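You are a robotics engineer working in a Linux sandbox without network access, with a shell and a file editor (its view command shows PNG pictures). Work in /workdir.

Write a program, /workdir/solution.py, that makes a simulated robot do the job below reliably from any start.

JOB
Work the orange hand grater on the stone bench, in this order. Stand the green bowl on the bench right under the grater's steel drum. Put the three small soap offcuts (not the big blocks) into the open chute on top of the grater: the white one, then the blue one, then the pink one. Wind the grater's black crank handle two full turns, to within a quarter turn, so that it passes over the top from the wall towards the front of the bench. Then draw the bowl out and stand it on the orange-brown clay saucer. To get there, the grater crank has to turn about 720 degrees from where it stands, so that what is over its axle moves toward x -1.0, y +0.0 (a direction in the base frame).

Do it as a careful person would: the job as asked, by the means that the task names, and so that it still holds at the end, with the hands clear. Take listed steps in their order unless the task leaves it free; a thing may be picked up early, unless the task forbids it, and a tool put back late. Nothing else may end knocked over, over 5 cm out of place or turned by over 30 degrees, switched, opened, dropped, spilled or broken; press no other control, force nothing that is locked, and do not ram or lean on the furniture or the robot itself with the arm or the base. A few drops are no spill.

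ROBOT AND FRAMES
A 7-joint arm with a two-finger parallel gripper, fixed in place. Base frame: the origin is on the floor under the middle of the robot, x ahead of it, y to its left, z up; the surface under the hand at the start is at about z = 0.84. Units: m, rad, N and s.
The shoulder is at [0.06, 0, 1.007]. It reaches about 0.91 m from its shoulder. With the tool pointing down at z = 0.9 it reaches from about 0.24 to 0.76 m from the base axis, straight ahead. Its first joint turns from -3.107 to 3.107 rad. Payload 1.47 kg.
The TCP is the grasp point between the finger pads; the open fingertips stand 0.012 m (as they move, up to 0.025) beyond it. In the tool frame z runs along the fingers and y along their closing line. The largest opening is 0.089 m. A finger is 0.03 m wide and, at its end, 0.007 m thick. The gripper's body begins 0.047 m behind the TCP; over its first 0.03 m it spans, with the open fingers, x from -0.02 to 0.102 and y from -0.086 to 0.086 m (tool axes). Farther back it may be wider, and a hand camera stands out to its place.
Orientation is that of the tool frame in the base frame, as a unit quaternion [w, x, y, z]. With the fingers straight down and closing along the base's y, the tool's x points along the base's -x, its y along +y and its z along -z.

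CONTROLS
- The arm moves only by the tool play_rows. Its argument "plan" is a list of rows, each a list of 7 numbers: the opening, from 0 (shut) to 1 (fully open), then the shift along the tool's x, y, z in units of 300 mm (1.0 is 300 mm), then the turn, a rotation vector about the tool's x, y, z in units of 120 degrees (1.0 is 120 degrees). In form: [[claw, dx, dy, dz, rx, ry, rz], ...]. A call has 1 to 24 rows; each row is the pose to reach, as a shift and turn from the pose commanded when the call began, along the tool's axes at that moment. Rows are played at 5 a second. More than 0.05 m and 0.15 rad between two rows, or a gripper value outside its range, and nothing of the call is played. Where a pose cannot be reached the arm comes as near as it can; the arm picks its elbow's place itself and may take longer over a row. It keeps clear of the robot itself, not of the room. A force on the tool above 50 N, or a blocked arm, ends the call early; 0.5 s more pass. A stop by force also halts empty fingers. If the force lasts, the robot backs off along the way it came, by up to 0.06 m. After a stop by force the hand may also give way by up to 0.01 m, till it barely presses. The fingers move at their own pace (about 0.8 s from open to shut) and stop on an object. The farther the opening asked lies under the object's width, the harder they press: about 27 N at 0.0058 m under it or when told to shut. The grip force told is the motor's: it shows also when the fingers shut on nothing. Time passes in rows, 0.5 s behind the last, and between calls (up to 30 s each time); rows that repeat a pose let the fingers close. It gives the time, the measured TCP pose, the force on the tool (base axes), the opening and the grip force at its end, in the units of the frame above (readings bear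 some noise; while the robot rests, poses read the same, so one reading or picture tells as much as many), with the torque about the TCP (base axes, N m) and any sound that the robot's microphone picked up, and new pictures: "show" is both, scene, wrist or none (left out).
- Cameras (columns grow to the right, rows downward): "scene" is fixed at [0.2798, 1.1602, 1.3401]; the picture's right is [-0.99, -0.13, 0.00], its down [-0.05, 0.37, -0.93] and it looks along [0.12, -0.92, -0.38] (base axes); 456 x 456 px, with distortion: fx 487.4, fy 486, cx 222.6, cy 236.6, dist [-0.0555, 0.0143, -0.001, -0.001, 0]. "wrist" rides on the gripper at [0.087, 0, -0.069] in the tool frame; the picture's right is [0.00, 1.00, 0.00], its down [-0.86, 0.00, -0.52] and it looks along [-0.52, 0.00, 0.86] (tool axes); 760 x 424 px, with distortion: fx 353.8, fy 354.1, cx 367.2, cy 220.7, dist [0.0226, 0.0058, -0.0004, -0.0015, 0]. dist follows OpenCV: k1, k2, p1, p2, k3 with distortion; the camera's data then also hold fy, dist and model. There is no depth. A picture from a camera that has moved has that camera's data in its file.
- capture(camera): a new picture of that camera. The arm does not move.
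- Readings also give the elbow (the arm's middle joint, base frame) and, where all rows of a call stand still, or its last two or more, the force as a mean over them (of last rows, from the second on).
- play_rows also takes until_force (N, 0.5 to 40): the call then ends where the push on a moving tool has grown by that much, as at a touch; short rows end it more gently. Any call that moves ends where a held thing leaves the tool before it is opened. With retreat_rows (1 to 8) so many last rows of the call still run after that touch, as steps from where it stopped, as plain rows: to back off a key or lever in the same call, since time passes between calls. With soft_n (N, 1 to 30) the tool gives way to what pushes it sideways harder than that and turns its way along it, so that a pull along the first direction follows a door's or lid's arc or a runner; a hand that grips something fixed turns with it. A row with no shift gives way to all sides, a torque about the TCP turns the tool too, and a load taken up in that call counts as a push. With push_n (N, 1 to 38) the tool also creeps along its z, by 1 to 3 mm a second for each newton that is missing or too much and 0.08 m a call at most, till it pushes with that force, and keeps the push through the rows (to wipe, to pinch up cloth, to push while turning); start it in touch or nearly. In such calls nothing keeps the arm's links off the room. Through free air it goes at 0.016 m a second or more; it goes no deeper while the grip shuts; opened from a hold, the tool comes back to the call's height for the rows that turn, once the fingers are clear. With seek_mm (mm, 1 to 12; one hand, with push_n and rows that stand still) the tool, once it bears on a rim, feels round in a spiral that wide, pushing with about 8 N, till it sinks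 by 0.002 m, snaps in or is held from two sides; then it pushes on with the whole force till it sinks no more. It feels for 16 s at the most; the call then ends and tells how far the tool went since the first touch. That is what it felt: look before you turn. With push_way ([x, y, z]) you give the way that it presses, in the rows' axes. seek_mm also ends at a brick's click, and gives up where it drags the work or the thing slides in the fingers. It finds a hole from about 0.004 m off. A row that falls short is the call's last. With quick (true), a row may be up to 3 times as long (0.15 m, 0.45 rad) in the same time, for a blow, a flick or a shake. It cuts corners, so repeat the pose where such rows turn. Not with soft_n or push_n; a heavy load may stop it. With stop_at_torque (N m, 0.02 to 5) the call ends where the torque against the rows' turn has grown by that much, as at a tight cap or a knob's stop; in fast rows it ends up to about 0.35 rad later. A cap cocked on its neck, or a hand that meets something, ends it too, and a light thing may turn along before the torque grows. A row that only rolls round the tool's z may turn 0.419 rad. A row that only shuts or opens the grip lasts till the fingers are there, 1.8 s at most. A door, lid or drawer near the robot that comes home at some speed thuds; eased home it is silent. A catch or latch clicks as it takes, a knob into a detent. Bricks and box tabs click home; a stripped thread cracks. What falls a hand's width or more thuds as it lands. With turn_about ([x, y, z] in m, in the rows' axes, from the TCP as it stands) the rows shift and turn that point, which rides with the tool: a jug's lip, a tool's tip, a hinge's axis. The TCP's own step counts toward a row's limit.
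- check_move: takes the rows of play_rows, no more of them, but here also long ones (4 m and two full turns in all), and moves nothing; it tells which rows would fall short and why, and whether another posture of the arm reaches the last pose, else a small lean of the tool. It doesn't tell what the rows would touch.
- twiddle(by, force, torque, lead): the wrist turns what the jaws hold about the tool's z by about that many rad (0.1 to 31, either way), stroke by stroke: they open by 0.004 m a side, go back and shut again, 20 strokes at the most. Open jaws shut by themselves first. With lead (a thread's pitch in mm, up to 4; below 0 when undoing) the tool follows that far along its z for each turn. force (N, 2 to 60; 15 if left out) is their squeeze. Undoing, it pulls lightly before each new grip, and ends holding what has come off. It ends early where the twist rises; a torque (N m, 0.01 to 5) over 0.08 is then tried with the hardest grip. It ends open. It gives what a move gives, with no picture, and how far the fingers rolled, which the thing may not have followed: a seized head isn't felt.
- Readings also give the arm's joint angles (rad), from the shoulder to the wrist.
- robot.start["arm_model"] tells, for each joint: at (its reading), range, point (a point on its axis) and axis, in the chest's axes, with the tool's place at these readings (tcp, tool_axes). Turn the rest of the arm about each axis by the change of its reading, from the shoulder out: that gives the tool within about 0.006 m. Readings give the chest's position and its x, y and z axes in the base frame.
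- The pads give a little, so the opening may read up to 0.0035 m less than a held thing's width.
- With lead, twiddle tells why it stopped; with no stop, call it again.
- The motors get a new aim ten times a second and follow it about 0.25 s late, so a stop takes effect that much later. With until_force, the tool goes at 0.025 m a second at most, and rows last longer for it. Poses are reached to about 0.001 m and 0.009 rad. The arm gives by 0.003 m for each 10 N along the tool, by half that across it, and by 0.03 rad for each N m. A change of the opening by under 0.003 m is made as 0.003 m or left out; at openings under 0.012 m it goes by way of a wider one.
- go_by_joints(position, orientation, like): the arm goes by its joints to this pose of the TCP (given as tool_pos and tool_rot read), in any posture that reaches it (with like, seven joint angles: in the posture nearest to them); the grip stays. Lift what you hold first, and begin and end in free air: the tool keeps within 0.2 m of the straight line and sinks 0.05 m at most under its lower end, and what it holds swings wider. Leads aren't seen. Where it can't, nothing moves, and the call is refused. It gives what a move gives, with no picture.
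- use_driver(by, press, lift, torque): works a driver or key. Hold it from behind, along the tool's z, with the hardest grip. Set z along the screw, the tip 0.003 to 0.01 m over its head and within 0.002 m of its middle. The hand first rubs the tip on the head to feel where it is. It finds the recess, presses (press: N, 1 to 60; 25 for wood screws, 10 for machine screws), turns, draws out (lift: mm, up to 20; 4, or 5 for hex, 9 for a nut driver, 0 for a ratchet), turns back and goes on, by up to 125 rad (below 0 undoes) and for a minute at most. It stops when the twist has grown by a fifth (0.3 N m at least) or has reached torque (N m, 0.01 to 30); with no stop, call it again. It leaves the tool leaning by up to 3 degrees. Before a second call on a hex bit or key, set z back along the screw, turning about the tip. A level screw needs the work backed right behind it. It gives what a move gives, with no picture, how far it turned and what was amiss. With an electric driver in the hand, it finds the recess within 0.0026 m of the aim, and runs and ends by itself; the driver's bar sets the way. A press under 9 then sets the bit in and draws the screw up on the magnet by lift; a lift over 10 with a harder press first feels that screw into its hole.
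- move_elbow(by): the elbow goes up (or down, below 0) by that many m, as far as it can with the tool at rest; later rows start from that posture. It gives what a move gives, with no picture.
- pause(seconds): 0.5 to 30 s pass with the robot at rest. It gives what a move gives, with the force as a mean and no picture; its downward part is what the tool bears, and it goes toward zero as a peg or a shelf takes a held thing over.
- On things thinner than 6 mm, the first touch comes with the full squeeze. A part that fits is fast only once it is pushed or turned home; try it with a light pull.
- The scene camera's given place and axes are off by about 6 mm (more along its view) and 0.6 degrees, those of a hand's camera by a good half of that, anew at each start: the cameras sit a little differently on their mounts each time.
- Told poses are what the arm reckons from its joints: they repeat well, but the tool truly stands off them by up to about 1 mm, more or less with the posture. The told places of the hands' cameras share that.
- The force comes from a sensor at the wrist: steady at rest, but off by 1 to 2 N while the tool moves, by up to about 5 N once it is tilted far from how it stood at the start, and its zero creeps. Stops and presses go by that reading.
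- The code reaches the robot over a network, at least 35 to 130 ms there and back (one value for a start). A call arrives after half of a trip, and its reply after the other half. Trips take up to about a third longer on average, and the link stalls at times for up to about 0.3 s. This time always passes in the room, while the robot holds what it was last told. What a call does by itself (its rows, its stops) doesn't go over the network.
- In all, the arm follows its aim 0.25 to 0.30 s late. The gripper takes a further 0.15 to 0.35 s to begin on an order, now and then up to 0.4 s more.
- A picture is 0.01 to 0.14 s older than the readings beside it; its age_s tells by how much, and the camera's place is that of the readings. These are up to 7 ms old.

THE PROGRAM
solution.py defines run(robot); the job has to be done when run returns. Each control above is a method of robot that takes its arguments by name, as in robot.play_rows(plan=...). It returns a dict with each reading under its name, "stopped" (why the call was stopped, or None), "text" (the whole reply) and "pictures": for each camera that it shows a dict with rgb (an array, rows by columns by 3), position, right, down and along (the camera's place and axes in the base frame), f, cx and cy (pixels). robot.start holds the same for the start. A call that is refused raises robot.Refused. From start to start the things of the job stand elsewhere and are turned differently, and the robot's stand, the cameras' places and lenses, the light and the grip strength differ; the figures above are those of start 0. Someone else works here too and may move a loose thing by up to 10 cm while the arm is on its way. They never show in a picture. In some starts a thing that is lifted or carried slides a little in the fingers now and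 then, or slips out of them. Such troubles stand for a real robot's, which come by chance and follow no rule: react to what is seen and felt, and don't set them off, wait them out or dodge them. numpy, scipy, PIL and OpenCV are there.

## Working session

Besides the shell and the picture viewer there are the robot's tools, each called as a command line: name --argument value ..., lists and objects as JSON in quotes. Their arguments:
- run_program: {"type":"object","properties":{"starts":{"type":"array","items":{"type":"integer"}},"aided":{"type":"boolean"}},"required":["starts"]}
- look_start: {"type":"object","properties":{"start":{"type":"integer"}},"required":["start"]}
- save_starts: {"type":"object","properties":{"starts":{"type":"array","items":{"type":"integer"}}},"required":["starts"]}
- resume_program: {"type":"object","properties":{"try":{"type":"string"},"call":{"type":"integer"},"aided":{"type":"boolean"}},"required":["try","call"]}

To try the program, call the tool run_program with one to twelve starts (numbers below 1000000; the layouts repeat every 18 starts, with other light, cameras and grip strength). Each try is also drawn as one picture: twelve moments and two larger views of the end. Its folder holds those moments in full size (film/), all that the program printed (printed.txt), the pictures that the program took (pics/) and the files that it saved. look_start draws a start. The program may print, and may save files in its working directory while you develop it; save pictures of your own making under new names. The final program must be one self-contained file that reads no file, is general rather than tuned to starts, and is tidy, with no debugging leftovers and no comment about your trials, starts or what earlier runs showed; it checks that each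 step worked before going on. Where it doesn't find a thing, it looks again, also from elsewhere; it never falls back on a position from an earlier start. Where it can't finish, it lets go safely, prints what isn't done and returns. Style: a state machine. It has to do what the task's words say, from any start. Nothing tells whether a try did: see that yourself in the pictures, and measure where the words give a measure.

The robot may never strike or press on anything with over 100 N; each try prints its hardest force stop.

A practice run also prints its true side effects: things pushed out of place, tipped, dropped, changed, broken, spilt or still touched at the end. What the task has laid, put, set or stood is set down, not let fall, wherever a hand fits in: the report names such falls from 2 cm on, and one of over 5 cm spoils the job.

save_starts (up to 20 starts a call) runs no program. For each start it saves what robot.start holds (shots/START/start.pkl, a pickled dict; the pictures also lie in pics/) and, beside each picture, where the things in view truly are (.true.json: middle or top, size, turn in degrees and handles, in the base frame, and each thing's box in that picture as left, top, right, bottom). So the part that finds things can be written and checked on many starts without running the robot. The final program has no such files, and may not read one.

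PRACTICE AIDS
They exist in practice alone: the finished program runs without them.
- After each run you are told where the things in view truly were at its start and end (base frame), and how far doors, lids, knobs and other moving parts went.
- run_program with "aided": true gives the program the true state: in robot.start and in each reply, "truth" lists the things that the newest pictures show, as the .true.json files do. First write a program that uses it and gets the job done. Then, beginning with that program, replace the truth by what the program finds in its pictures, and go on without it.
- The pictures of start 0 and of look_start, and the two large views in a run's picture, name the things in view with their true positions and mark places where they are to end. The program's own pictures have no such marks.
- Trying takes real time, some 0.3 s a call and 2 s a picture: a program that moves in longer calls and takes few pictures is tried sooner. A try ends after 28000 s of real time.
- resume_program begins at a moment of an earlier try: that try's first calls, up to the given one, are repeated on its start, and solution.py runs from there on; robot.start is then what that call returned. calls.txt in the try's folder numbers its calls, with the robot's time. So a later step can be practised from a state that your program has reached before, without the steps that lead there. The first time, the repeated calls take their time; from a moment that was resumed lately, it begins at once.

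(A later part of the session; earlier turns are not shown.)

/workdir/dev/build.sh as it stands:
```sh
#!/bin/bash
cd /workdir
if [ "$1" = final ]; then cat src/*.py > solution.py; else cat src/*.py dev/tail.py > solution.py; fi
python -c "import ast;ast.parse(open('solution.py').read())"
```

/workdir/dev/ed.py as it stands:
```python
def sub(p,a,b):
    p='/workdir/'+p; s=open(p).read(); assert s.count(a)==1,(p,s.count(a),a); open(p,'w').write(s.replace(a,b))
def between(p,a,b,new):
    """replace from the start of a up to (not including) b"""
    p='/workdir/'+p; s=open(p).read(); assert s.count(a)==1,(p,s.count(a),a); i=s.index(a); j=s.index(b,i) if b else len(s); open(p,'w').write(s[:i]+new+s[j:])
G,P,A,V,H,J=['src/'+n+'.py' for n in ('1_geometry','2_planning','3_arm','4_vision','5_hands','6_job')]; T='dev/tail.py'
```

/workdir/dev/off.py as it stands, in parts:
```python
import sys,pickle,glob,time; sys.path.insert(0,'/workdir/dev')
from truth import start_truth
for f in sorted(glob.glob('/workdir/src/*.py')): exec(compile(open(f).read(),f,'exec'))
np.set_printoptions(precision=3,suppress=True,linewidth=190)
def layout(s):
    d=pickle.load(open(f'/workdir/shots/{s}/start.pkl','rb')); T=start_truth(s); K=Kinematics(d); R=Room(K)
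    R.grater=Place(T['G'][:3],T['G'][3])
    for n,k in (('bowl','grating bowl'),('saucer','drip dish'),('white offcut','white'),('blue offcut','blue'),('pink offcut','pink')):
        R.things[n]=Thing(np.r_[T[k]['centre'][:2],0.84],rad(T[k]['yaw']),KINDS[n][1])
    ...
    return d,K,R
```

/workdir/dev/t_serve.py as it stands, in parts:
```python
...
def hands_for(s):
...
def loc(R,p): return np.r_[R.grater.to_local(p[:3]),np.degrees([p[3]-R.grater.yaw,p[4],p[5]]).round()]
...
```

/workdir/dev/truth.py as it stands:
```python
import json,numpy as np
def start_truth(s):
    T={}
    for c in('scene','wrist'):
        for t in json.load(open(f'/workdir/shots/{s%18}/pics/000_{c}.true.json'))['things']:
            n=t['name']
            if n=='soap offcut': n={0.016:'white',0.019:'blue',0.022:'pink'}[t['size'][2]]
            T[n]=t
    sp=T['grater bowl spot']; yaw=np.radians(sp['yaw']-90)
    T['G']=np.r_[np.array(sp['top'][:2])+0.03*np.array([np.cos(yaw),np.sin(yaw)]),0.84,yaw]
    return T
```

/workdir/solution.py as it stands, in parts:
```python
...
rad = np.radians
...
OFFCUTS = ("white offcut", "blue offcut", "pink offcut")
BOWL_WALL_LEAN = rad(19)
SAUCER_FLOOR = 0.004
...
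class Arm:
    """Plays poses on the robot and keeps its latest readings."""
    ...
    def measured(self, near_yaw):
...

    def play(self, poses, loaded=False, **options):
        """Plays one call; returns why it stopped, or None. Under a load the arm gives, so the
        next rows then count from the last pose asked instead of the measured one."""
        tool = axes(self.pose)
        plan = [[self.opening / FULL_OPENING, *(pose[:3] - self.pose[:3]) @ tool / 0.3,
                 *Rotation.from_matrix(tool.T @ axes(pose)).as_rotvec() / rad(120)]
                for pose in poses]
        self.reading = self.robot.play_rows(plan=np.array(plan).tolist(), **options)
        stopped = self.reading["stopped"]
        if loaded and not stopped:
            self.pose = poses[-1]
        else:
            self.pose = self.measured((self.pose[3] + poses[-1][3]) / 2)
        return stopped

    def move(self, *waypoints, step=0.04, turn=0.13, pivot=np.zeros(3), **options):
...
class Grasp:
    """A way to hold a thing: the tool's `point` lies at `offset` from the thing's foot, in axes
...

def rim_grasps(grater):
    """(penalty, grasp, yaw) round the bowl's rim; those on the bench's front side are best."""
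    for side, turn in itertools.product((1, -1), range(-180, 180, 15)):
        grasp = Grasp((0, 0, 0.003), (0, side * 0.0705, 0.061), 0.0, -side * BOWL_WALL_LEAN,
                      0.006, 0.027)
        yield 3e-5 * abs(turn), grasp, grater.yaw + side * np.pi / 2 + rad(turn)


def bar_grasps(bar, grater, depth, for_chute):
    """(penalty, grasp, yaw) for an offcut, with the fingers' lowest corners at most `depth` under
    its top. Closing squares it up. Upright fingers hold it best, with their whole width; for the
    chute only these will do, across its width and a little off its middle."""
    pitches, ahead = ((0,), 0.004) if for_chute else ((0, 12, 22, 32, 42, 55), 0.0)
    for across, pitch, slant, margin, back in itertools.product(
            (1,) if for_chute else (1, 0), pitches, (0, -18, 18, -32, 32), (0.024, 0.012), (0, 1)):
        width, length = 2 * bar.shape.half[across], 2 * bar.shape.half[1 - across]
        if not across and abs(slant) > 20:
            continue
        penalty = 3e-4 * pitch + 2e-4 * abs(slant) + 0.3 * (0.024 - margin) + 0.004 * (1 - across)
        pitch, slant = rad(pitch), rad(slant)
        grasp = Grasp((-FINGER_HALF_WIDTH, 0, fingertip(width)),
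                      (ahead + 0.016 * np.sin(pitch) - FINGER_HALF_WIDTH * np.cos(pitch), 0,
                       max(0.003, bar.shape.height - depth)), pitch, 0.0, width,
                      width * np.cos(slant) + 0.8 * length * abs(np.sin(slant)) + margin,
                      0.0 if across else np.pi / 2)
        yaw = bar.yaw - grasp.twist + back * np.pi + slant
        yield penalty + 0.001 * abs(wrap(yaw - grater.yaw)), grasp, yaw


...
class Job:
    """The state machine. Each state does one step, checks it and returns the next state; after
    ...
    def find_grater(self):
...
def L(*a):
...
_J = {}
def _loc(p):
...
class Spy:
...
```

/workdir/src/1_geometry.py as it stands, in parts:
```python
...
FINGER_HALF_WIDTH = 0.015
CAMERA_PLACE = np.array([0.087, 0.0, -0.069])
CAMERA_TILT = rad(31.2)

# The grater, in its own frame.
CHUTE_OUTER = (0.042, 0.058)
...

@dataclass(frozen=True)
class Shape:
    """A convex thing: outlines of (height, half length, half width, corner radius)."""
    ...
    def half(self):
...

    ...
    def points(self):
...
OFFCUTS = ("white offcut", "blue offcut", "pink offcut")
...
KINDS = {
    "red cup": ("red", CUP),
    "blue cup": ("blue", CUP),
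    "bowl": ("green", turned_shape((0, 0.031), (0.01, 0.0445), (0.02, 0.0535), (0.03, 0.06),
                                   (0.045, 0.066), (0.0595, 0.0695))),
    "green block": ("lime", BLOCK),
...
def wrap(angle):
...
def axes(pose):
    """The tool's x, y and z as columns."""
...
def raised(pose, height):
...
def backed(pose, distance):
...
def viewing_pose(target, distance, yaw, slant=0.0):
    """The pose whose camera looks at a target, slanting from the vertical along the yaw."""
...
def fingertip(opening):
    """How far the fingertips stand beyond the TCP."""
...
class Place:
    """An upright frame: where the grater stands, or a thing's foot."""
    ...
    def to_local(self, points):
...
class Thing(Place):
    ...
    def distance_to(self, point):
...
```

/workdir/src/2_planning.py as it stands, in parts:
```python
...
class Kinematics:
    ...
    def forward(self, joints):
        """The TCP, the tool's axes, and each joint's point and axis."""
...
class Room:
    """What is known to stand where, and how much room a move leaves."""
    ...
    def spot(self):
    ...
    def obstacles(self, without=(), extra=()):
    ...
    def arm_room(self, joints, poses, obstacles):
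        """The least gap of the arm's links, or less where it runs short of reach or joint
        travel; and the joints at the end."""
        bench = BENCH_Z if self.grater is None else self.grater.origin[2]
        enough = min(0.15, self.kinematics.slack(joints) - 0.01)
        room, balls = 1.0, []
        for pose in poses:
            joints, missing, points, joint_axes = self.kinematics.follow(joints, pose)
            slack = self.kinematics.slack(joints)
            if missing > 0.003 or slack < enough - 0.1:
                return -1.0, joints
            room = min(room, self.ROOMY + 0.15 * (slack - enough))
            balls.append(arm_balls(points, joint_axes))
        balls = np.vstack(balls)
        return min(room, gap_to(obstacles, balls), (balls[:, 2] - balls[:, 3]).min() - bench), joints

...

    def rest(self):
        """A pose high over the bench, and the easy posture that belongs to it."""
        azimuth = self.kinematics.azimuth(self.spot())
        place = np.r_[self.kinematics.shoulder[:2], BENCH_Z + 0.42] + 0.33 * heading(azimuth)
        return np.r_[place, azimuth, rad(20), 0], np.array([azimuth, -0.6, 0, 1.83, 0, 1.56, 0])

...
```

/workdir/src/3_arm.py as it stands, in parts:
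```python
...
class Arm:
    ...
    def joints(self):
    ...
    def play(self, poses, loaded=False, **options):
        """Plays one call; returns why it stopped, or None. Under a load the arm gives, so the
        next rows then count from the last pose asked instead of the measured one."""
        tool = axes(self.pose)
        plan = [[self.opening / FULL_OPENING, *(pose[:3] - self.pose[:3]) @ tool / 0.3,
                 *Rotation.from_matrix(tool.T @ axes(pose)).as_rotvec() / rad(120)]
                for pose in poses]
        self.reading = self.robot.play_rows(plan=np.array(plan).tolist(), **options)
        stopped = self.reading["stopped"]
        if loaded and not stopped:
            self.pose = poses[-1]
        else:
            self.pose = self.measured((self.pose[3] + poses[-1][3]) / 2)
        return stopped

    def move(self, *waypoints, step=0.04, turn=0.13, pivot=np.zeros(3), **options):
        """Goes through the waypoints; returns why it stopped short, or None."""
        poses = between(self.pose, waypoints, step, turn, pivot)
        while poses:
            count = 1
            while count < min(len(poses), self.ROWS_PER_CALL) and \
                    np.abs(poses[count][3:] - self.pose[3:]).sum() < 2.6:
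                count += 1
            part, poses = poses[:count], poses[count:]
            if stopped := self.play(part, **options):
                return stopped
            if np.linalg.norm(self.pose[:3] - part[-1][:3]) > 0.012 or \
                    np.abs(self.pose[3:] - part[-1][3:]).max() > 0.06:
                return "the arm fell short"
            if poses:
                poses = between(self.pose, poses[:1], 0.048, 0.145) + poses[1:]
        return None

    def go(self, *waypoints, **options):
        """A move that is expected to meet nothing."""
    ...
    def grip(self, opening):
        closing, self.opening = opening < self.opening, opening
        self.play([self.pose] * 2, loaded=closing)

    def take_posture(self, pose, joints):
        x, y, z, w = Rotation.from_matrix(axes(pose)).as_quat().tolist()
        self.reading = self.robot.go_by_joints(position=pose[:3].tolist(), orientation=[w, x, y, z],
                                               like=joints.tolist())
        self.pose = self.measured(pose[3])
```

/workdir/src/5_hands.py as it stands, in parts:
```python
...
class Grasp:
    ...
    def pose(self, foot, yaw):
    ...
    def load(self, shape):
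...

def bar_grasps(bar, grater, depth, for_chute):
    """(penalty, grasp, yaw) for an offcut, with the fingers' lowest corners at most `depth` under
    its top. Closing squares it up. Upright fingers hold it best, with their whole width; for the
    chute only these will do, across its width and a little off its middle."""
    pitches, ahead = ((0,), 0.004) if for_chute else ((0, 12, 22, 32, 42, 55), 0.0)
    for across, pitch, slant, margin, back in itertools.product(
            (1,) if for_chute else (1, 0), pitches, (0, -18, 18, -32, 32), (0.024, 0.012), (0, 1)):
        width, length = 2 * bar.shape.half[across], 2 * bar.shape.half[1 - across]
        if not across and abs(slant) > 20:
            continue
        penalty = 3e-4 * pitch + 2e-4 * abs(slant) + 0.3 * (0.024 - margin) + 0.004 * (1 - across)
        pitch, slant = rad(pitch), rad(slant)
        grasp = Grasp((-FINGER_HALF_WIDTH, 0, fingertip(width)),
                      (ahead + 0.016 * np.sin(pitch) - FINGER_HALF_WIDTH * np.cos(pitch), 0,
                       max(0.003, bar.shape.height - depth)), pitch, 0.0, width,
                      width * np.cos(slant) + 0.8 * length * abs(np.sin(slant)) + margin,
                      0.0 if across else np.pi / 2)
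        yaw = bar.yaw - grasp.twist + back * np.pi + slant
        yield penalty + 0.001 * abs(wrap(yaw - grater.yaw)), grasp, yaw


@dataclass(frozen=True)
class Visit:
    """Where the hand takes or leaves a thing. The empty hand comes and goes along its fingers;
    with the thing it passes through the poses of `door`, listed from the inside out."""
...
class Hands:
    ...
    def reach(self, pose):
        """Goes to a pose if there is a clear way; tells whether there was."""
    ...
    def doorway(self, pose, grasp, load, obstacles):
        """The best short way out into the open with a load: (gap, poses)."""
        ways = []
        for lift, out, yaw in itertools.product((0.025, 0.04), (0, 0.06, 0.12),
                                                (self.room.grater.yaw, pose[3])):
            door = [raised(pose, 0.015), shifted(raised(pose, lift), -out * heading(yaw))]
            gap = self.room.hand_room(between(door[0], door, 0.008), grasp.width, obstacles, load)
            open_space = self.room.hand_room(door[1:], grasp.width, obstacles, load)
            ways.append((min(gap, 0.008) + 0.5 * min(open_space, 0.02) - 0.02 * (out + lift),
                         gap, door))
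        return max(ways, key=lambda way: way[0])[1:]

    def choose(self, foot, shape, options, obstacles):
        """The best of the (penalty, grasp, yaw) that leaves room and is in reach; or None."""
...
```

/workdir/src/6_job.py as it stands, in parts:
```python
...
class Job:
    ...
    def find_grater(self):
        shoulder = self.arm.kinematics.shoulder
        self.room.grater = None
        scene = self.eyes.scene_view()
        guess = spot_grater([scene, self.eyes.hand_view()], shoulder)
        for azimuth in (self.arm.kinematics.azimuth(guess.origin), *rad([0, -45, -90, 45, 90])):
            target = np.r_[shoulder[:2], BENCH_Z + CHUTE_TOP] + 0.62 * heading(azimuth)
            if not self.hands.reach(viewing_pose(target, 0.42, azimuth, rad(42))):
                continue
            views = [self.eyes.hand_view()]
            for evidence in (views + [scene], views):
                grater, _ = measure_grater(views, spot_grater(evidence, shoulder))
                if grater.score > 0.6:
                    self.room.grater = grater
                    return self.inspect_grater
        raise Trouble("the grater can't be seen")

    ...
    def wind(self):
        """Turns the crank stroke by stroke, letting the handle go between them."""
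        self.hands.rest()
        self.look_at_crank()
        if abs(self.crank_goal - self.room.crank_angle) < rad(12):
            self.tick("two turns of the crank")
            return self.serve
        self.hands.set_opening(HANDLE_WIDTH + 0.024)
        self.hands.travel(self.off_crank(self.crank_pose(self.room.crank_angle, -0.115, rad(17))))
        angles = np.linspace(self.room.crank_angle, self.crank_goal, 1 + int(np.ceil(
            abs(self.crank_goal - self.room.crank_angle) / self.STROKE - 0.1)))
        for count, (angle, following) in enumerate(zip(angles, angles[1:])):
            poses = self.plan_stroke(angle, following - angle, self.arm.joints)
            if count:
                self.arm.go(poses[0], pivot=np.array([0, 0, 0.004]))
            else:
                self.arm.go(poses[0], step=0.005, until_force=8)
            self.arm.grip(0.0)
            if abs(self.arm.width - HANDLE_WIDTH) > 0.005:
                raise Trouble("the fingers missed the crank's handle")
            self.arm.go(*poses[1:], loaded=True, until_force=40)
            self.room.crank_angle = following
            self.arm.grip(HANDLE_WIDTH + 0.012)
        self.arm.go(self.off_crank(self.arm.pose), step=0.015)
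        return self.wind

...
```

```bash
cd /workdir && cat > /tmp/e2.py <<'EOF'
exec(open('/workdir/dev/ed.py').read())
sub(T,"""    return st
Arm.play""","""    if not st and (np.linalg.norm(np.array(r['tool_pos']) - poses[-1][:3]) > 0.008 or np.abs(self.measured(poses[-1][3])[3:] - poses[-1][3:]).max() > 0.05): L('   SHORT want', _loc(poses[-1]), r['text'][:420].replace('\\n', ' | '))
    return st
Arm.play""")
between(H,"def rim_grasps(","def bar_grasps(",'''def rim_grasps(grater):
    """(penalty, grasp, yaw) round the bowl's rim; those on the bench's front side are best.
    Fingers that lean more than its wall tilt the bowl a little, but need less headroom."""
    for side, turn, extra in itertools.product((1, -1), range(-180, 180, 15), (0, 5, 10)):
        grasp = Grasp((0, 0, 0.003), (0, side * 0.0705, 0.061), 0.0,
                      -side * (BOWL_WALL_LEAN + rad(extra)), 0.006, 0.027)
        yield 3e-5 * abs(turn) + 0.0015 * extra, grasp, grater.yaw + side * np.pi / 2 + rad(turn)


''')
sub(G,"BOWL_WALL_LEAN = rad(19)","BOWL_WALL_LEAN = rad(22)")
EOF
python /tmp/e2.py; python dev/t_serve.py | head -6; dev/build.sh; cat >> solution.py <<'EOF'
def run(robot):
    job = _J['job'] = Job(Spy(robot))
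    try: job.find_grater()
    except Trouble as t: print(t)
EOF
```

```text
0 [(90, -22), (90, -22), (90, -22), (90, -27), (90, -22), (90, -22), (90, -22)]
1 [(90, -22), (90, -22), (90, -22), (90, -27), (90, -22), (90, -22), (90, -22)]
2 [(90, -22), (90, -22), (90, -22), (90, -27), (90, -22), (90, -22), (90, -22)]
3 [(90, -22), (90, -22), (90, -22), (-90, 27), (90, -22), (90, -22), (90, -22)]
4 [(90, -22), (90, -22), (90, -22), (90, -27), (90, -22), (90, -22), (90, -22)]
5 [(90, -22), (90, -22), (90, -22), (-90, 27), (90, -22), (90, -22), (90, -22)]
```

run_program --starts '[5]'

```text
start 5: the program ran to its end; ended at 7 s after 4 calls; force stops 0; side effects: none; picture: runs/014_start5/film.png
truly, at the start (base frame, m): grating bowl middle [0.439, -0.067, 0.87], turned 24.0 degrees; grater bowl spot top [0.577, -0.337, 0.84], turned 45.0 degrees; soap offcut middle [0.514, -0.262, 0.848], turned 74.0 degrees; grater chute top [0.598, -0.358, 1.089], turned 45.0 degrees; soap offcut middle [0.207, -0.269, 0.849], turned 160.0 degrees; soap offcut middle [0.359, -0.344, 0.851], turned -3.0 degrees; grater crank middle [0.596, -0.367, 1.04], turned to -0.0 degrees (shut 0.0, open 360.0); drip dish middle [0.632, 0.093, 0.847], turned 130.0 degrees; doser gate lever middle [0.384, -0.547, 1.092], turned to -0.0 degrees (shut 0.0, open 60.0); powder pot middle [0.16, -0.358, 0.88], turned 45.0 degrees
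truly, at the end (base frame, m): grating bowl middle [0.439, -0.067, 0.87], turned 24.0 degrees; grater bowl spot top [0.577, -0.337, 0.84], turned 45.0 degrees; soap offcut middle [0.514, -0.262, 0.848], turned 74.0 degrees; grater chute top [0.598, -0.358, 1.089], turned 45.0 degrees; soap offcut middle [0.207, -0.269, 0.849], turned 160.0 degrees; soap offcut middle [0.359, -0.344, 0.851], turned -3.0 degrees; grater crank middle [0.596, -0.367, 1.04], turned to -0.0 degrees (shut 0.0, open 360.0); drip dish middle [0.632, 0.093, 0.847], turned 130.0 degrees; doser gate lever middle [0.384, -0.547, 1.092], turned to -0.0 degrees (shut 0.0, open 60.0)
truly, parts that move: grater crank turns from 0 (shut) to 360 (open) degrees: -0 at the start, -0 to -0 on the way, -0 at the end; doser gate lever turns from 0 (shut) to 60 (open) degrees: -0 at the start, -0 to -0 on the way, -0 at the end
the arm fell short
```

```bash
cd /workdir && cat runs/014_start5/log.txt | cut -c1-700; python - <<'EOF'
import pickle
d=pickle.load(open('/workdir/shots/5/start.pkl','rb')); print(d['joint angles'], d['tool_pos'], d['arm_model']['range'])
EOF
```

```text
== find_grater
#1 capture scene  crank None
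#2 capture wrist  crank None
#3 t6 n20 [ 0.313 -0.225  1.317 -1.423  0.852 -0.   ] w0.0888 F[ 0.8 -0.1 -1.7] q[-0.76 -0.72  0.26  1.95 -0.48  1.35  0.87]   
#4 t7 n10 [ 0.314 -0.225  1.317 -1.415  0.851  0.001] w0.0888 F[ 0.5 -0.3 -0.9] q[-0.76 -0.73  0.25  1.95 -0.48  1.34  0.87]   
   SHORT want [ 0.381 -0.204  1.324 -0.566  1.278  0.   ] t: 6.9 | tool_pos: [0.3135, -0.2248, 1.3172] | tool_rot: [0.268, 0.692, -0.592, 0.314] | ft_force: [0.5, -0.3, -0.9] | torque: [-0.06, 0.0, -0.01] | opening: 0.0888 | grasp_force: 0.1 | joint angles: [-0.757, -0.728, 0.248, 1.95, -0.476, 1.339, 0.866] | elbow: [-0.0451, 0.1172, 1.26] | out of reach, approached as far as the arm can: row 1 (row 1: the arm would meet the robot's body; short by 0.006 m and 0.087 rad) | joints allow a turn 
!! find_grater Trouble('the arm fell short')
[-1.192, -0.286, 0.023, 1.292, 0.007, 2.136, 1.976] [0.1769, -0.2671, 1.3048] [[-3.05433, 3.05433], [-2.02458, 2.05949], [-3.05433, 3.05433], [-0.05236, 3.15905], [-3.05433, 3.05433], [-1.65806, 3.10669], [-3.05433, 3.05433]]
```

```bash
cd /workdir && python - <<'EOF'
from PIL import Image
import glob
ims=[Image.open(glob.glob(f'shots/{s}/pics/*scene.png')[0]).convert('RGB') for s in (5,4,12)]
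W=sum(i.width for i in ims); o=Image.new('RGB',(W,ims[0].height)); x=0
for i in ims: o.paste(i,(x,0)); x+=i.width
o.save('dev/o.png')
import json
for s in (5,4,12): 
    j=json.load(open(glob.glob(f'shots/{s}/pics/*scene.json')[0])); print({k:j[k] for k in ('position','along','right')})
EOF
```

```text
{'position': [1.2537, 0.347, 1.3942], 'along': [-0.7688, -0.5071, -0.3897], 'right': [-0.5506, 0.8348, 0.0]}
{'position': [1.2642, -0.4799, 1.3338], 'along': [-0.9264, 0.0839, -0.3671], 'right': [0.0902, 0.9959, 0.0]}
{'position': [0.0542, -0.5713, 1.3363], 'along': [0.426, 0.8334, -0.352], 'right': [0.8904, -0.4551, 0.0]}
```

View /workdir/dev/o.png

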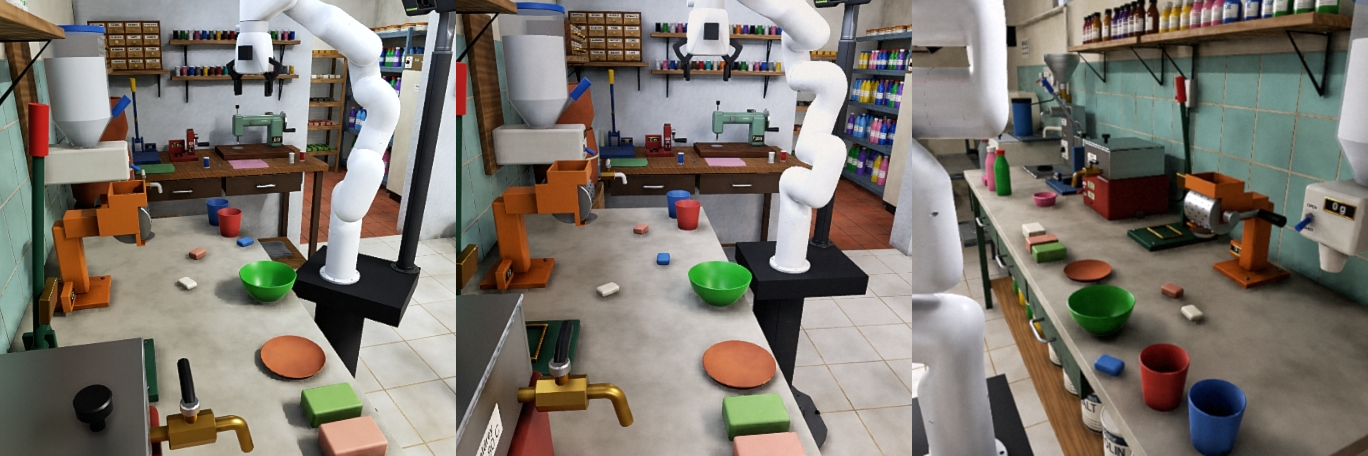

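```bash
cd /workdir && cat > /tmp/t2.py <<'EOF'
exec(open('/workdir/dev/off.py').read())
def ray(s,px):
    p=pickle.load(open(f'/workdir/shots/{s}/start.pkl','rb'))['pictures']['scene']
    Km=np.array([[p['f'],0,p['cx']],[0,p.get('fy',p['f']),p['cy']],[0,0,1]])
    x=cv2.undistortPoints(np.array([[px]],float),Km,np.array(p['dist'],float))[0,0]
    return np.array(p['position']), x[0]*np.array(p['right'])+x[1]*np.array(p['down'])+np.array(p['along'])
for a,b in (((405,268),(366,245)),((441,50),(390,50))):
    (p,d),(q,e)=ray(5,a),ray(4,b)
    t=np.linalg.lstsq(np.c_[d[:2],-e[:2]],(q-p)[:2],rcond=None)[0]; print(p+t[0]*d,q+t[1]*e)
d,K,R=layout(5)
print(K.forward(np.array([-0.757, -0.728, 0.248, 1.95, -0.476, 1.339, 0.866]))[2])
for s in range(18):
    d,K,R=layout(s); p,j=R.rest(); print(s,np.round(j[0],2),K.forward(j)[2][3], K.shoulder, np.array(d['elbow']))
EOF
python /tmp/t2.py
```

```text
[-0.144  0.179  0.743] [-0.144  0.179  0.723]
[-0.129  0.17   1.435] [-0.129  0.17   1.39 ]
[[ 0.06  -0.     1.007]
 [ 0.06  -0.     1.007]
 [-0.082  0.134  1.226]
 [-0.045  0.117  1.26 ]
 [ 0.222 -0.018  1.443]
 [ 0.222 -0.018  1.443]
 [ 0.296 -0.113  1.416]]
0 0.31 [-0.056 -0.037  1.279] [ 0.06  -0.     1.007] [0.018 0.04  1.299]
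1 0.39 [-0.053 -0.046  1.278] [0.06  0.    1.007] [ 0.029 -0.035  1.301]
2 0.31 [-0.056 -0.037  1.278] [0.06  0.    1.007] [0.065 0.021 1.304]
3 -0.54 [-0.045  0.063  1.279] [0.06  0.    1.007] [ 0.047 -0.074  1.295]
4 -1.23 [0.019 0.115 1.278] [0.06  0.    1.007] [0.055 0.021 1.304]
5 -0.58 [-0.042  0.067  1.279] [ 0.06  -0.     1.007] [0.049 0.03  1.303]
6 0.47 [-0.049 -0.055  1.278] [0.06  0.    1.007] [ 0.046 -0.031  1.303]
7 -0.56 [-0.044  0.065  1.279] [ 0.06  -0.     1.007] [0.019 0.038 1.299]
8 0.28 [-0.057 -0.034  1.278] [0.06  0.    1.007] [ 0.035 -0.031  1.302]
9 -0.48 [-0.049  0.056  1.278] [0.06  0.    1.007] [0.019 0.034 1.3  ]
10 -0.4 [-0.053  0.047  1.278] [ 0.06  -0.     1.007] [0.045 0.031 1.303]
11 0.28 [-0.057 -0.034  1.278] [0.06  0.    1.007] [0.019 0.062 1.295]
12 0.36 [-0.055 -0.043  1.278] [ 0.06  -0.     1.007] [0.076 0.037 1.302]
13 0.36 [-0.054 -0.043  1.278] [0.06  0.    1.007] [ 0.033 -0.089  1.29 ]
14 0.28 [-0.057 -0.034  1.279] [0.06  0.    1.007] [0.021 0.044 1.299]
15 0.43 [-0.051 -0.051  1.279] [ 0.06  -0.     1.007] [ 0.024 -0.026  1.301]
16 0.39 [-0.053 -0.046  1.278] [ 0.06  -0.     1.007] [0.02  0.058 1.296]
17 -0.54 [-0.045  0.062  1.278] [ 0.06  -0.     1.007] [0.031 0.031 1.302]
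```

```bash
cd /workdir && sed -n 172,175p runs/013_start5/calls.txt; cat > solution.py <<'EOF'
def run(robot):
    print(robot.start['text'][:900])
EOF
```

```text
172 343.3 s play_rows
173 345.4 s play_rows
174 347.2 s play_rows
175 351.2 s play_rows
```

resume_program --try "013_start5" --call 174 --aided true

```text
start 5: the program ran to its end; ended at 347 s after 0 calls; force stops 0; side effects: none; picture: runs/015_start5/film.png
truly, at the start (base frame, m): grating bowl middle [0.439, -0.067, 0.87], turned 24.0 degrees; grater bowl spot top [0.577, -0.337, 0.84], turned 45.0 degrees; soap offcut middle [0.514, -0.262, 0.848], turned 74.0 degrees; grater chute top [0.598, -0.358, 1.089], turned 45.0 degrees; soap offcut middle [0.207, -0.269, 0.849], turned 160.0 degrees; soap offcut middle [0.359, -0.344, 0.851], turned -3.0 degrees; grater crank middle [0.596, -0.367, 1.04], turned to -0.0 degrees (shut 0.0, open 360.0); drip dish middle [0.632, 0.093, 0.847], turned 130.0 degrees; doser gate lever middle [0.384, -0.547, 1.092], turned to -0.0 degrees (shut 0.0, open 60.0); powder pot middle [0.16, -0.358, 0.88], turned 45.0 degrees
truly, at the end (base frame, m): grating bowl middle [0.577, -0.338, 0.87], turned 23.0 degrees; soap offcut middle [0.566, -0.375, 1.096], turned 135.0 degrees; soap offcut middle [0.59, -0.351, 1.097], turned -45.0 degrees; grater crank middle [0.593, -0.365, 1.036], turned to 287.6 degrees (shut 0.0, open 360.0); drip dish middle [0.632, 0.093, 0.847], turned 130.0 degrees; doser lever middle [0.361, -0.689, 1.203], turned to -0.0 degrees (shut 0.0, open 46.0); powder pot middle [0.16, -0.358, 0.88], turned 45.0 degrees; powder cup middle [0.096, -0.45, 0.88], turned 45.0 degrees
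truly, parts that move: grater crank turns from 0 (shut) to 360 (open) degrees: -0 at the start, -0.1 to 287.6 on the way, 287.6 at the end; doser gate lever turns from 0 (shut) to 60 (open) degrees: -0 at the start, -0 to -0 on the way, -0 at the end; doser lever turns from 0 (shut) to 46 (open) degrees: -0 at the start, -0 to -0 on the way, -0 at the end; soap press lever turns from 0 (shut) to 82 (open) degrees: -0 at the start, -0 to -0 on the way, -0 at the end; melter valve turns from 0 (shut) to 90 (open) degrees: 0 at the start, 0 to 0 on the way, 0 at the end; right soap bench drawer slides from 0 (shut) to 321 (open) mm: 0 at the start, 0 to 0 on the way, 0 at the end
t: 347.2
tool_pos: [0.5227, -0.468, 0.9802]
tool_rot: [0.208, -0.393, 0.892, -0.076]
ft_force: [-1.1, 0.9, -1.0]
torque: [-0.06, -0.17, -0.06]
opening: 0.0379
grasp_force: 0.1
joint angles: [-0.963, 0.449, 0.086, 1.513, 0.401, 0.953, 1.223]
elbow: [0.1629, -0.141, 1.2479]
joints allow a turn about the tool's z of: [1.92, -4.887]
chest position: [-0.0001, 0.0, 1.0071]
chest axes: [[1.0, 0.0, 0.0], [0.0, 1.0, 0.0], [0.0, 0.0, 1.0]]
```

```bash
cd /workdir && cat > solution.py <<'EOF'
import numpy as np
def run(robot):
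    def show(tag, r): print(tag, r['t'], np.round(r['tool_pos'],4), np.round(r['joint angles'],2), np.round(r['ft_force'],1), r['stopped'])
    show('start', robot.start)
    show('pause', robot.pause(seconds=1.0))
    show('still', robot.play_rows(plan=[[0.038/0.089,0,0,0,0,0,0]]*3))
    show('nudge', robot.play_rows(plan=[[0.038/0.089,0,0,-0.002/0.3,0,0,0],[0.038/0.089,0,0,0,0,0,0]]))
EOF
sed -n 268,306p runs/013_start5/log.txt | cut -c1-150
```

```text
#136 capture wrist bowl[-0.029 -0.001  0.03 ]t0 white[-0.01   0.036  0.254]t9 blue[-0.01  -0.036  0.256]t9 pink[-0.008 -0.001  0.258]t9 saucer[-0.296 
#137 t273 n5 [-0.15  -0.126  0.371 10.    63.    -0.   ] w0.0888 F[-0.2  0.3 -2.5] q[-0.49 -0.62 -0.27  2.45  0.05  0.2  -0.24]   
#138 capture wrist bowl[-0.029 -0.001  0.03 ]t0 white[-0.01   0.036  0.254]t9 blue[-0.01  -0.036  0.256]t9 pink[-0.008 -0.001  0.258]t9 saucer[-0.296 
== read_crank
   crank 0.0
#139 t275 n2 [-0.15  -0.126  0.371 10.    63.    -0.   ] w0.0500 F[-0.1  0.2 -2.6] q[-0.49 -0.62 -0.27  2.45  0.05  0.2  -0.24]   
== travel
#140 t280 n20 [  0.007  -0.119   0.286 -64.      2.     13.   ] w0.0500 F[-0.4 -0.1 -0.9] q[-0.94  0.48  0.22  1.02 -0.04  1.44  1.17]   
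#141 t282 n7 [  0.063  -0.116   0.255 -90.    -20.     17.   ] w0.0500 F[-0.6  0.3 -1. ] q[-1.02  0.67  0.24  0.86  0.22  1.36  1.44]   
#142 t284 n11 [  0.078  -0.117   0.204 -90.    -20.     17.   ] w0.0500 F[-0.8  0.7 -0.9] q[-1.04  0.69  0.29  1.    0.19  1.21  1.43] 8  
#143 t286 n2 [  0.079  -0.117   0.204 -90.    -20.     17.   ] w0.0265 F[-1.3  0.8 -0.5] q[-1.04  0.69  0.29  0.99  0.19  1.21  1.43]   
#144 t289 n6 [  0.063  -0.117   0.248 -90.    -20.     53.   ] w0.0265 F[-3.3  0.9 -8.5] q[-1.33  0.29  0.59  1.77  0.78  0.33  0.7 ] 40  
#145 t291 n2 [  0.063  -0.117   0.248 -90.    -20.     53.   ] w0.0379 F[-0.3  0.3 -2.4] q[-1.33  0.29  0.59  1.77  0.79  0.33  0.7 ]   
#146 t292 n5 [  0.063  -0.116   0.252 -90.    -20.     17.   ] w0.0379 F[-0.8  0.4 -1.2] q[-1.04  0.65  0.3   0.91  0.18  1.32  1.46]   
#147 t294 n2 [  0.064  -0.116   0.253 -90.    -20.     17.   ] w0.0265 F[ 1.4 -2.4  0.7] q[-1.04  0.66  0.3   0.9   0.18  1.32  1.46]   
#148 t297 n6 [  0.024  -0.116   0.279 -90.    -20.     54.   ] w0.0265 F[ 3.  -3.6 -3.1] q[-1.28  0.11  0.48  1.87  0.93  0.42  0.63] 40  
#149 t298 n2 [  0.023  -0.116   0.279 -90.    -20.     54.   ] w0.0379 F[-0.5  0.5 -2.6] q[-1.28  0.11  0.48  1.87  0.93  0.42  0.63]   
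#150 t300 n5 [  0.023  -0.117   0.28  -90.    -20.     16.   ] w0.0388 F[ 1.8 -1.2  0.4] q[-1.11  0.48  0.33  1.1   0.22  1.33  1.45]   
#151 t302 n2 [  0.024  -0.117   0.284 -90.    -20.     17.   ] w0.0265 F[ 3.  -3.   4.5] q[-1.11  0.48  0.33  1.1   0.22  1.32  1.45]   
#152 t304 n6 [ -0.026  -0.118   0.281 -90.    -20.     54.   ] w0.0265 F[ 0.7 -3.1  1.5] q[-1.21 -0.07  0.38  2.04  1.08  0.47  0.53] 40  
#153 t306 n2 [ -0.026  -0.118   0.281 -90.    -20.     54.   ] w0.0379 F[-0.4  0.3 -2.3] q[-1.21 -0.07  0.38  2.04  1.08  0.47  0.53]   
#154 t308 n5 [ -0.028  -0.115   0.276 -90.    -20.     16.   ] w0.0384 F[ 0.3 -0.6  0.4] q[-1.19  0.25  0.35  1.43  0.3   1.23  1.39]   
#155 t310 n2 [ -0.027  -0.116   0.277 -90.    -20.     16.   ] w0.0265 F[ 0.  -1.2  1.6] q[-1.19  0.26  0.35  1.42  0.3   1.24  1.39]   
#156 t312 n6 [ -0.066  -0.116   0.249 -90.    -21.     53.   ] w0.0265 F[ 4.7 -3.7 -2.4] q[-1.14 -0.17  0.3   2.2   1.22  0.46  0.4 ] 40  
#157 t314 n2 [ -0.066  -0.116   0.249 -90.    -21.     53.   ] w0.0379 F[-0.6  0.2 -2.1] q[-1.14 -0.17  0.3   2.2   1.23  0.46  0.39]   
#158 t316 n5 [ -0.068  -0.118   0.25  -90.    -20.     16.   ] w0.0379 F[ 0.   0.5 -1.3] q[-1.23  0.1   0.34  1.69  0.38  1.15  1.3 ]   
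#159 t317 n2 [ -0.067  -0.117   0.251 -90.    -20.     16.   ] w0.0265 F[ 1.4 -2.3 -1. ] q[-1.22  0.1   0.34  1.68  0.38  1.15  1.3 ]   
#160 t320 n6 [ -0.083  -0.118   0.206 -90.    -20.     54.   ] w0.0265 F[-4.2  2.5  1.2] q[-1.08 -0.18  0.26  2.3   1.42  0.4   0.18] 40  
#161 t322 n2 [ -0.083  -0.118   0.206 -90.    -20.     54.   ] w0.0379 F[-0.9  0.5 -2.2] q[-1.08 -0.18  0.26  2.3   1.42  0.4   0.18]   
#162 t324 n5 [ -0.08   -0.114   0.201 -90.    -20.     17.   ] w0.0379 F[-0.4  0.4 -1.2] q[-1.18  0.06  0.3   1.86  0.43  1.01  1.23]   
#163 t325 n2 [ -0.079  -0.114   0.201 -90.    -20.     17.   ] w0.0265 F[ 1.7 -1.9 -1.3] q[-1.18  0.06  0.3   1.86  0.43  1.01  1.23]   
#164 t328 n6 [ -0.067  -0.114   0.157 -89.    -19.     53.   ] w0.0265 F[1.6 1.2 1. ] q[-1.08 -0.04  0.29  2.26  1.6   0.36 -0.03] 40  
#165 t330 n2 [ -0.067  -0.114   0.157 -89.    -19.     53.   ] w0.0379 F[-0.8  0.2 -2.2] q[-1.08 -0.04  0.29  2.26  1.59  0.36 -0.02]   
#166 t332 n6 [ -0.067  -0.119   0.154 -91.    -21.     17.   ] w0.0379 F[-0.6  0.1 -1.4] q[-1.1   0.13  0.22  1.91  0.46  0.89  1.17]   
#167 t333 n2 [ -0.067  -0.119   0.155 -91.    -21.     17.   ] w0.0265 F[-0.8 -0.1 -1.2] q[-1.1   0.13  0.22  1.91  0.46  0.89  1.17]   
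#168 t336 n6 [ -0.031  -0.118   0.125 -90.    -20.     53.   ] w0.0267 F[-5.1  1.3 -2.3] q[-1.13  0.14  0.36  2.13  1.68  0.31 -0.15] 40  
#169 t338 n2 [ -0.03   -0.119   0.125 -90.    -20.     53.   ] w0.0384 F[-0.5  0.6 -2.4] q[-1.13  0.14  0.36  2.13  1.67  0.31 -0.15]   
#170 t339 n5 [ -0.026  -0.113   0.125 -90.    -21.     17.   ] w0.0392 F[-3.3  3.8 -6.4] q[-1.01  0.29  0.15  1.78  0.45  0.86  1.18]   
#171 t341 n2 [ -0.027  -0.113   0.121 -90.    -21.     16.   ] w0.0265 F[-6.   5.5 -3.5] q[-1.01  0.3   0.15  1.79  0.45  0.86  1.18]   
```

resume_program --try "013_start5" --call 174 --aided true

```text
start 5: the program ran to its end; ended at 351 s after 3 calls; force stops 0; side effects: none; picture: runs/016_start5/film.png
truly, at the start (base frame, m): grating bowl middle [0.439, -0.067, 0.87], turned 24.0 degrees; grater bowl spot top [0.577, -0.337, 0.84], turned 45.0 degrees; soap offcut middle [0.514, -0.262, 0.848], turned 74.0 degrees; grater chute top [0.598, -0.358, 1.089], turned 45.0 degrees; soap offcut middle [0.207, -0.269, 0.849], turned 160.0 degrees; soap offcut middle [0.359, -0.344, 0.851], turned -3.0 degrees; grater crank middle [0.596, -0.367, 1.04], turned to -0.0 degrees (shut 0.0, open 360.0); drip dish middle [0.632, 0.093, 0.847], turned 130.0 degrees; doser gate lever middle [0.384, -0.547, 1.092], turned to -0.0 degrees (shut 0.0, open 60.0); powder pot middle [0.16, -0.358, 0.88], turned 45.0 degrees
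truly, at the end (base frame, m): grating bowl middle [0.577, -0.338, 0.87], turned 23.0 degrees; soap offcut middle [0.566, -0.375, 1.096], turned 135.0 degrees; soap offcut middle [0.59, -0.351, 1.097], turned -45.0 degrees; grater crank middle [0.593, -0.365, 1.036], turned to 287.6 degrees (shut 0.0, open 360.0); drip dish middle [0.632, 0.093, 0.847], turned 130.0 degrees; doser lever middle [0.361, -0.689, 1.203], turned to -0.0 degrees (shut 0.0, open 46.0); powder pot middle [0.16, -0.358, 0.88], turned 45.0 degrees; powder cup middle [0.096, -0.45, 0.88], turned 45.0 degrees
truly, parts that move: grater crank turns from 0 (shut) to 360 (open) degrees: -0 at the start, -0 to 287.6 on the way, 287.6 at the end; doser gate lever turns from 0 (shut) to 60 (open) degrees: -0 at the start, -0 to -0 on the way, -0 at the end; doser lever turns from 0 (shut) to 46 (open) degrees: -0 at the start, -0 to -0 on the way, -0 at the end
start 347.2 [ 0.5227 -0.468   0.9802] [-0.96  0.45  0.09  1.51  0.4   0.95  1.22] [-1.1  0.9 -1. ] None
pause 348.8 [ 0.5229 -0.4677  0.9797] [-0.96  0.45  0.09  1.52  0.4   0.95  1.22] [-0.5  0.9 -1. ] None
still 350.0 [ 0.5229 -0.4677  0.9797] [-0.96  0.45  0.09  1.52  0.4   0.95  1.22] [-0.7  0.6 -0.9] None
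nudge 351.0 [ 0.5229 -0.4676  0.9799] [-0.96  0.45  0.09  1.52  0.4   0.95  1.22] [-0.8  0.5 -1.1] None
```

```bash
cd /workdir && cat src/1*.py src/2*.py src/3*.py > solution.py && python - <<'EOF' >> solution.py
import pickle
d=pickle.load(open('/workdir/shots/5/start.pkl','rb'))
print("MODEL =", repr(d['arm_model']))
EOF
grep graterat runs/013_start5/log.txt; cat >> solution.py <<'EOF'
def run(robot):
    np.set_printoptions(precision=4, suppress=True, linewidth=200)
    robot.start.setdefault('arm_model', MODEL)
    arm = Arm(robot); room = Room(arm.kinematics)
    g = room.grater = Place(np.array([0.598, -0.358, 0.84]), rad(-45))
    arm.pose = arm.measured(g.yaw - np.pi/2); arm.opening = 0.038
    def show(tag, want):
        p = arm.measured(want[3]); print(tag, arm.reading['t'], 1000*(g.to_local(p[:3]) - g.to_local(want[:3])), np.degrees(p[3:]-want[3:]).round(1), arm.joints.round(2), np.round(arm.reading['ft_force'],1))
    a = arm.pose.copy(); up = raised(a, 0.0); up = backed(a, 0.06)
    arm.move(up, step=0.01); show('backed', up)
    for turn in (0.05, 0.13, 0.13):
        b = up.copy(); b[5] = rad(17)
        arm.move(b, turn=turn); show(f'lean17 {turn}', b)
        arm.move(up, turn=turn); show(f'lean53 {turn}', up)
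EOF
```

```text
   graterat 0.5977 -0.358 0.8404 -0.7895
```

resume_program --try "013_start5" --call 173 --aided true

```text
start 5: the program ran to its end; ended at 361 s after 7 calls; force stops 0; side effects: none; picture: runs/017_start5/film.png
truly, at the start (base frame, m): grating bowl middle [0.439, -0.067, 0.87], turned 24.0 degrees; grater bowl spot top [0.577, -0.337, 0.84], turned 45.0 degrees; soap offcut middle [0.514, -0.262, 0.848], turned 74.0 degrees; grater chute top [0.598, -0.358, 1.089], turned 45.0 degrees; soap offcut middle [0.207, -0.269, 0.849], turned 160.0 degrees; soap offcut middle [0.359, -0.344, 0.851], turned -3.0 degrees; grater crank middle [0.596, -0.367, 1.04], turned to -0.0 degrees (shut 0.0, open 360.0); drip dish middle [0.632, 0.093, 0.847], turned 130.0 degrees; doser gate lever middle [0.384, -0.547, 1.092], turned to -0.0 degrees (shut 0.0, open 60.0); powder pot middle [0.16, -0.358, 0.88], turned 45.0 degrees
truly, at the end (base frame, m): grating bowl middle [0.577, -0.338, 0.87], turned 23.0 degrees; soap offcut middle [0.567, -0.376, 1.096], turned 135.0 degrees; soap offcut middle [0.591, -0.352, 1.098], turned -45.0 degrees; grater crank middle [0.593, -0.364, 1.036], turned to 282.3 degrees (shut 0.0, open 360.0); drip dish middle [0.632, 0.093, 0.847], turned 130.0 degrees; doser gate lever middle [0.384, -0.547, 1.092], turned to -0.0 degrees (shut 0.0, open 60.0); doser lever middle [0.361, -0.689, 1.203], turned to -0.0 degrees (shut 0.0, open 46.0); powder pot middle [0.16, -0.358, 0.88], turned 45.0 degrees; powder cup middle [0.096, -0.45, 0.88], turned 45.0 degrees
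truly, parts that move: grater crank turns from 0 (shut) to 360 (open) degrees: -0 at the start, -0.1 to 284.6 on the way, 282.3 at the end; doser gate lever turns from 0 (shut) to 60 (open) degrees: -0 at the start, -0 to -0 on the way, -0 at the end; doser lever turns from 0 (shut) to 46 (open) degrees: -0 at the start, -0 to -0 on the way, -0 at the end; soap press lever turns from 0 (shut) to 82 (open) degrees: -0 at the start, -0 to -0 on the way, -0 at the end; melter valve turns from 0 (shut) to 90 (open) degrees: 0 at the start, 0 to 0 on the way, 0 at the end; right soap bench drawer slides from 0 (shut) to 321 (open) mm: 0 at the start, 0 to 0 on the way, 0 at the end
backed 347.2 [ 1.035  -3.4797 10.939 ] [0.3 1.  0.3] [-1.26  0.1   0.44  2.1   1.47  0.35  0.05] [-0.9  0.6 -2.2]
lean17 0.05 350.6 [-0.2378  0.3387  0.139 ] [0.2 0.2 0.2] [-1.14  0.29  0.25  1.71  0.41  0.94  1.19] [-0.9  0.2 -1.4]
lean53 0.05 353.9 [-0.1671  0.268   0.139 ] [-0.2 -0.4 -0.1] [-1.25  0.12  0.43  2.1   1.5   0.37  0.01] [-0.9  0.4 -2.4]
lean17 0.13 355.6 [ 0.6814 -0.4391  0.039 ] [-0.1  0.5  0.1] [-1.19  0.3   0.31  1.71  0.38  0.93  1.22] [-0.7  0.  -1.2]
lean53 0.13 357.3 [-0.7328 -0.0149  0.039 ] [-0.8 -0.8  0.1] [-1.33  0.12  0.51  2.11  1.5   0.35  0.01] [-0.4  0.7 -2.4]
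lean17 0.13 359.1 [ 0.045   0.7629 -0.361 ] [ 0.1  0.2 -0.1] [-1.18  0.3   0.3   1.71  0.38  0.94  1.21] [-1.1  0.6 -1.1]
lean53 0.13 360.8 [ 0.3279 -0.9341  0.239 ] [ 0.5  0.2 -0.1] [-1.33  0.13  0.5   2.1   1.47  0.36  0.02] [-0.8  0.4 -2.2]
```

```bash
cd /workdir && cat > /tmp/e3.py <<'EOF'
exec(open('/workdir/dev/ed.py').read())
sub(G,"CAMERA_TILT = rad(31.2)\n","CAMERA_TILT = rad(31.2)\nMAST = np.array([-0.14, 0.177])  # the robot's own, behind the arm\n")
between(A,'''        stopped = self.reading["stopped"]''',"    def move(",'''        self.pose = self.measured((self.pose[3] + poses[-1][3]) / 2)
        if self.reading["stopped"]:
            return self.reading["stopped"]
        if np.linalg.norm(self.pose[:3] - poses[-1][:3]) > (0.02 if loaded else 0.012) or \\
                np.abs(self.pose[3:] - poses[-1][3:]).max() > (0.08 if loaded else 0.06):
            return "the arm fell short"
        if loaded:
            self.pose = poses[-1]
        return None

''')
between(A,"            if np.linalg.norm(self.pose[:3] - part[-1][:3])","            if poses:\n","")
sub(A,"""        closing, self.opening = opening < self.opening, opening
        self.play([self.pose] * 2, loaded=closing)
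""","""        self.opening = opening
        self.play([self.pose] * 2, loaded=True)
""")
between(A,"    def take_posture",None,'''    def take_posture(self, pose, joints):
        """Goes to a pose by the joints; tells whether the arm could."""
        x, y, z, w = Rotation.from_matrix(axes(pose)).as_quat().tolist()
        try:
            self.reading = self.robot.go_by_joints(position=pose[:3].tolist(),
                                                   orientation=[w, x, y, z], like=joints.tolist())
        except self.robot.Refused:
            return False
        self.pose = self.measured(pose[3])
        return True
''')
sub(P,"            room = min(room, self.ROOMY + 0.15 * (slack - enough))\n","""            room = min(room, self.ROOMY + 0.15 * (slack - enough),
                       np.linalg.norm(points[2, :2] - MAST) - 0.075)
""")
sub(P,'''    def rest(self):
        """A pose high over the bench, and the easy posture that belongs to it."""
        azimuth = self.kinematics.azimuth(self.spot())
''','''    def rest(self, azimuth=None):
        """A pose high over the bench, and the easy posture that belongs to it."""
        azimuth = self.kinematics.azimuth(self.spot()) if azimuth is None else azimuth
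''')
sub(J,"""            if not self.hands.reach(viewing_pose(target, 0.42, azimuth, rad(42))):""","""            self.arm.take_posture(*self.room.rest(azimuth))
            if not self.hands.reach(viewing_pose(target, 0.42, azimuth, rad(42))):""")
sub(J,"self.arm.go(poses[0], pivot=np.array([0, 0, 0.004]))","self.arm.go(poses[0], turn=0.1, pivot=np.array([0, 0, 0.004]), loaded=True)")
between(H,"def bar_grasps(","@dataclass(frozen=True)\nclass Visit",'''def bar_grasps(bar, grater, depth, for_chute):
    """(penalty, grasp, yaw) for an offcut, with the fingers' lowest corners at most `depth` under
    its top. Closing squares it up. Upright fingers hold it best, with their whole width; for the
    chute only these will do, across its width and a little ahead of its middle."""
    holds = [(0, 0.004)] if for_chute else \\
        [(0, 0), *itertools.product((12, 25, 40, 55, 65, -20, -35), (0, -0.012))]
    for across, (pitch, ahead), slant, margin, back in itertools.product(
            (1,) if for_chute else (1, 0), holds, (0, -18, 18, -32, 32), (0.024, 0.012), (0, 1)):
        width, length = 2 * bar.shape.half[across], 2 * bar.shape.half[1 - across]
        if (not across or ahead < 0) and abs(slant) > 20:
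            continue
        penalty = 3e-4 * abs(pitch) + 2e-4 * abs(slant) + 0.3 * (0.024 - margin) \\
            + 0.004 * (1 - across) + 0.5 * abs(ahead)
        way, pitch, slant = np.copysign(1, pitch), rad(pitch), rad(slant)
        corner = way * (ahead - FINGER_HALF_WIDTH * np.cos(pitch)) + 0.016 * np.sin(pitch)
        grasp = Grasp((-way * FINGER_HALF_WIDTH, 0, fingertip(width)),
                      (corner, 0, max(0.003, bar.shape.height - depth)), pitch, 0.0, width,
                      width * np.cos(slant) + 0.8 * length * abs(np.sin(slant)) + margin,
                      0.0 if across else np.pi / 2)
        yaw = bar.yaw - grasp.twist + back * np.pi + slant
        yield penalty + 0.001 * abs(wrap(yaw - grater.yaw)), grasp, yaw


''')
sub(H,"""                                                (self.room.grater.yaw, pose[3])):""","""                                                (self.room.grater.yaw, pose[3] + np.pi * (pose[4] < 0))):""")
EOF
python /tmp/e3.py; cat > dev/t_cover.py <<'EOF'
exec(open('/workdir/dev/t_serve.py').read().split("if __name__")[0])
for s in range(18):
    h=hands_for(s); R=h.room; out=[]
    bowl=Thing(R.spot(),0,KINDS['bowl'][1])
    for n in OFFCUTS:
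        t=R.things[n]; t0=time.time()
        v=h.choose(t.origin,t.shape,list(bar_grasps(t,R.grater,0.016,True)),R.obstacles([n,'bowl'],[bowl])) if t.distance_to(bowl.origin)>0.105 else None
        if v: out.append(f"{n[:4]} direct {loc(R,v.pose)[3]:.0f}"); continue
        v=h.choose(t.origin,t.shape,list(bar_grasps(t,R.grater,0.02,False)),R.obstacles([n]))
        out.append(f"{n[:4]} STAGE {R.grater.to_local(t.origin)[:2]} "+(str(loc(R,v.pose)[3:5]) if v else 'NONE')+f' {time.time()-t0:.1f}s')
    print(s,' | '.join(out))
EOF
python dev/t_cover.py
```

```text
0 whit STAGE [-0.108  0.366] [-3. 12.] 16.1s | blue direct 40 | pink direct 143
1 whit STAGE [-0.059  0.313] [ 6. 12.] 1.9s | blue direct -3 | pink direct -12
2 whit direct 19 | blue direct 101 | pink direct 78
3 whit direct 15 | blue direct -19 | pink direct 7
4 whit STAGE [-0.077  0.102] [37. 25.] 0.8s | blue direct 84 | pink direct 63
5 whit STAGE [-0.128  0.008] [-61.  12.] 0.8s | blue direct 57 | pink direct 42
6 whit STAGE [-0.054  0.147] [-51.  12.] 2.1s | blue direct -16 | pink direct 71
7 whit direct -7 | blue direct 18 | pink direct 173
8 whit STAGE [-0.097  0.071] [112. -20.] 0.8s | blue direct -10 | pink direct 77
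9 whit direct -37 | blue direct 113 | pink STAGE [0.021 0.052] [-58.  65.] 0.8s
10 whit STAGE [-0.095 -0.01 ] [-120.  -20.] 0.8s | blue direct -48 | pink direct 107
11 whit direct 39 | blue direct -57 | pink STAGE [-0.039 -0.285] [-130.  -35.] 0.8s
12 whit direct 88 | blue direct 123 | pink STAGE [-0.109 -0.012] [128. -20.] 0.8s
13 whit STAGE [-0.09  -0.049] [-112.  -20.] 0.8s | blue direct -3 | pink direct -52
14 whit direct 37 | blue direct 50 | pink direct -7
15 whit STAGE [-0.186  0.289] [45. 12.] 15.6s | blue direct -9 | pink STAGE [-0.046 -0.392] [-155.  -20.] 0.8s
16 whit direct 184 | blue direct 9 | pink direct 73
17 whit STAGE [0.046 0.214] NONE 0.8s | blue direct -40 | pink direct -6
```

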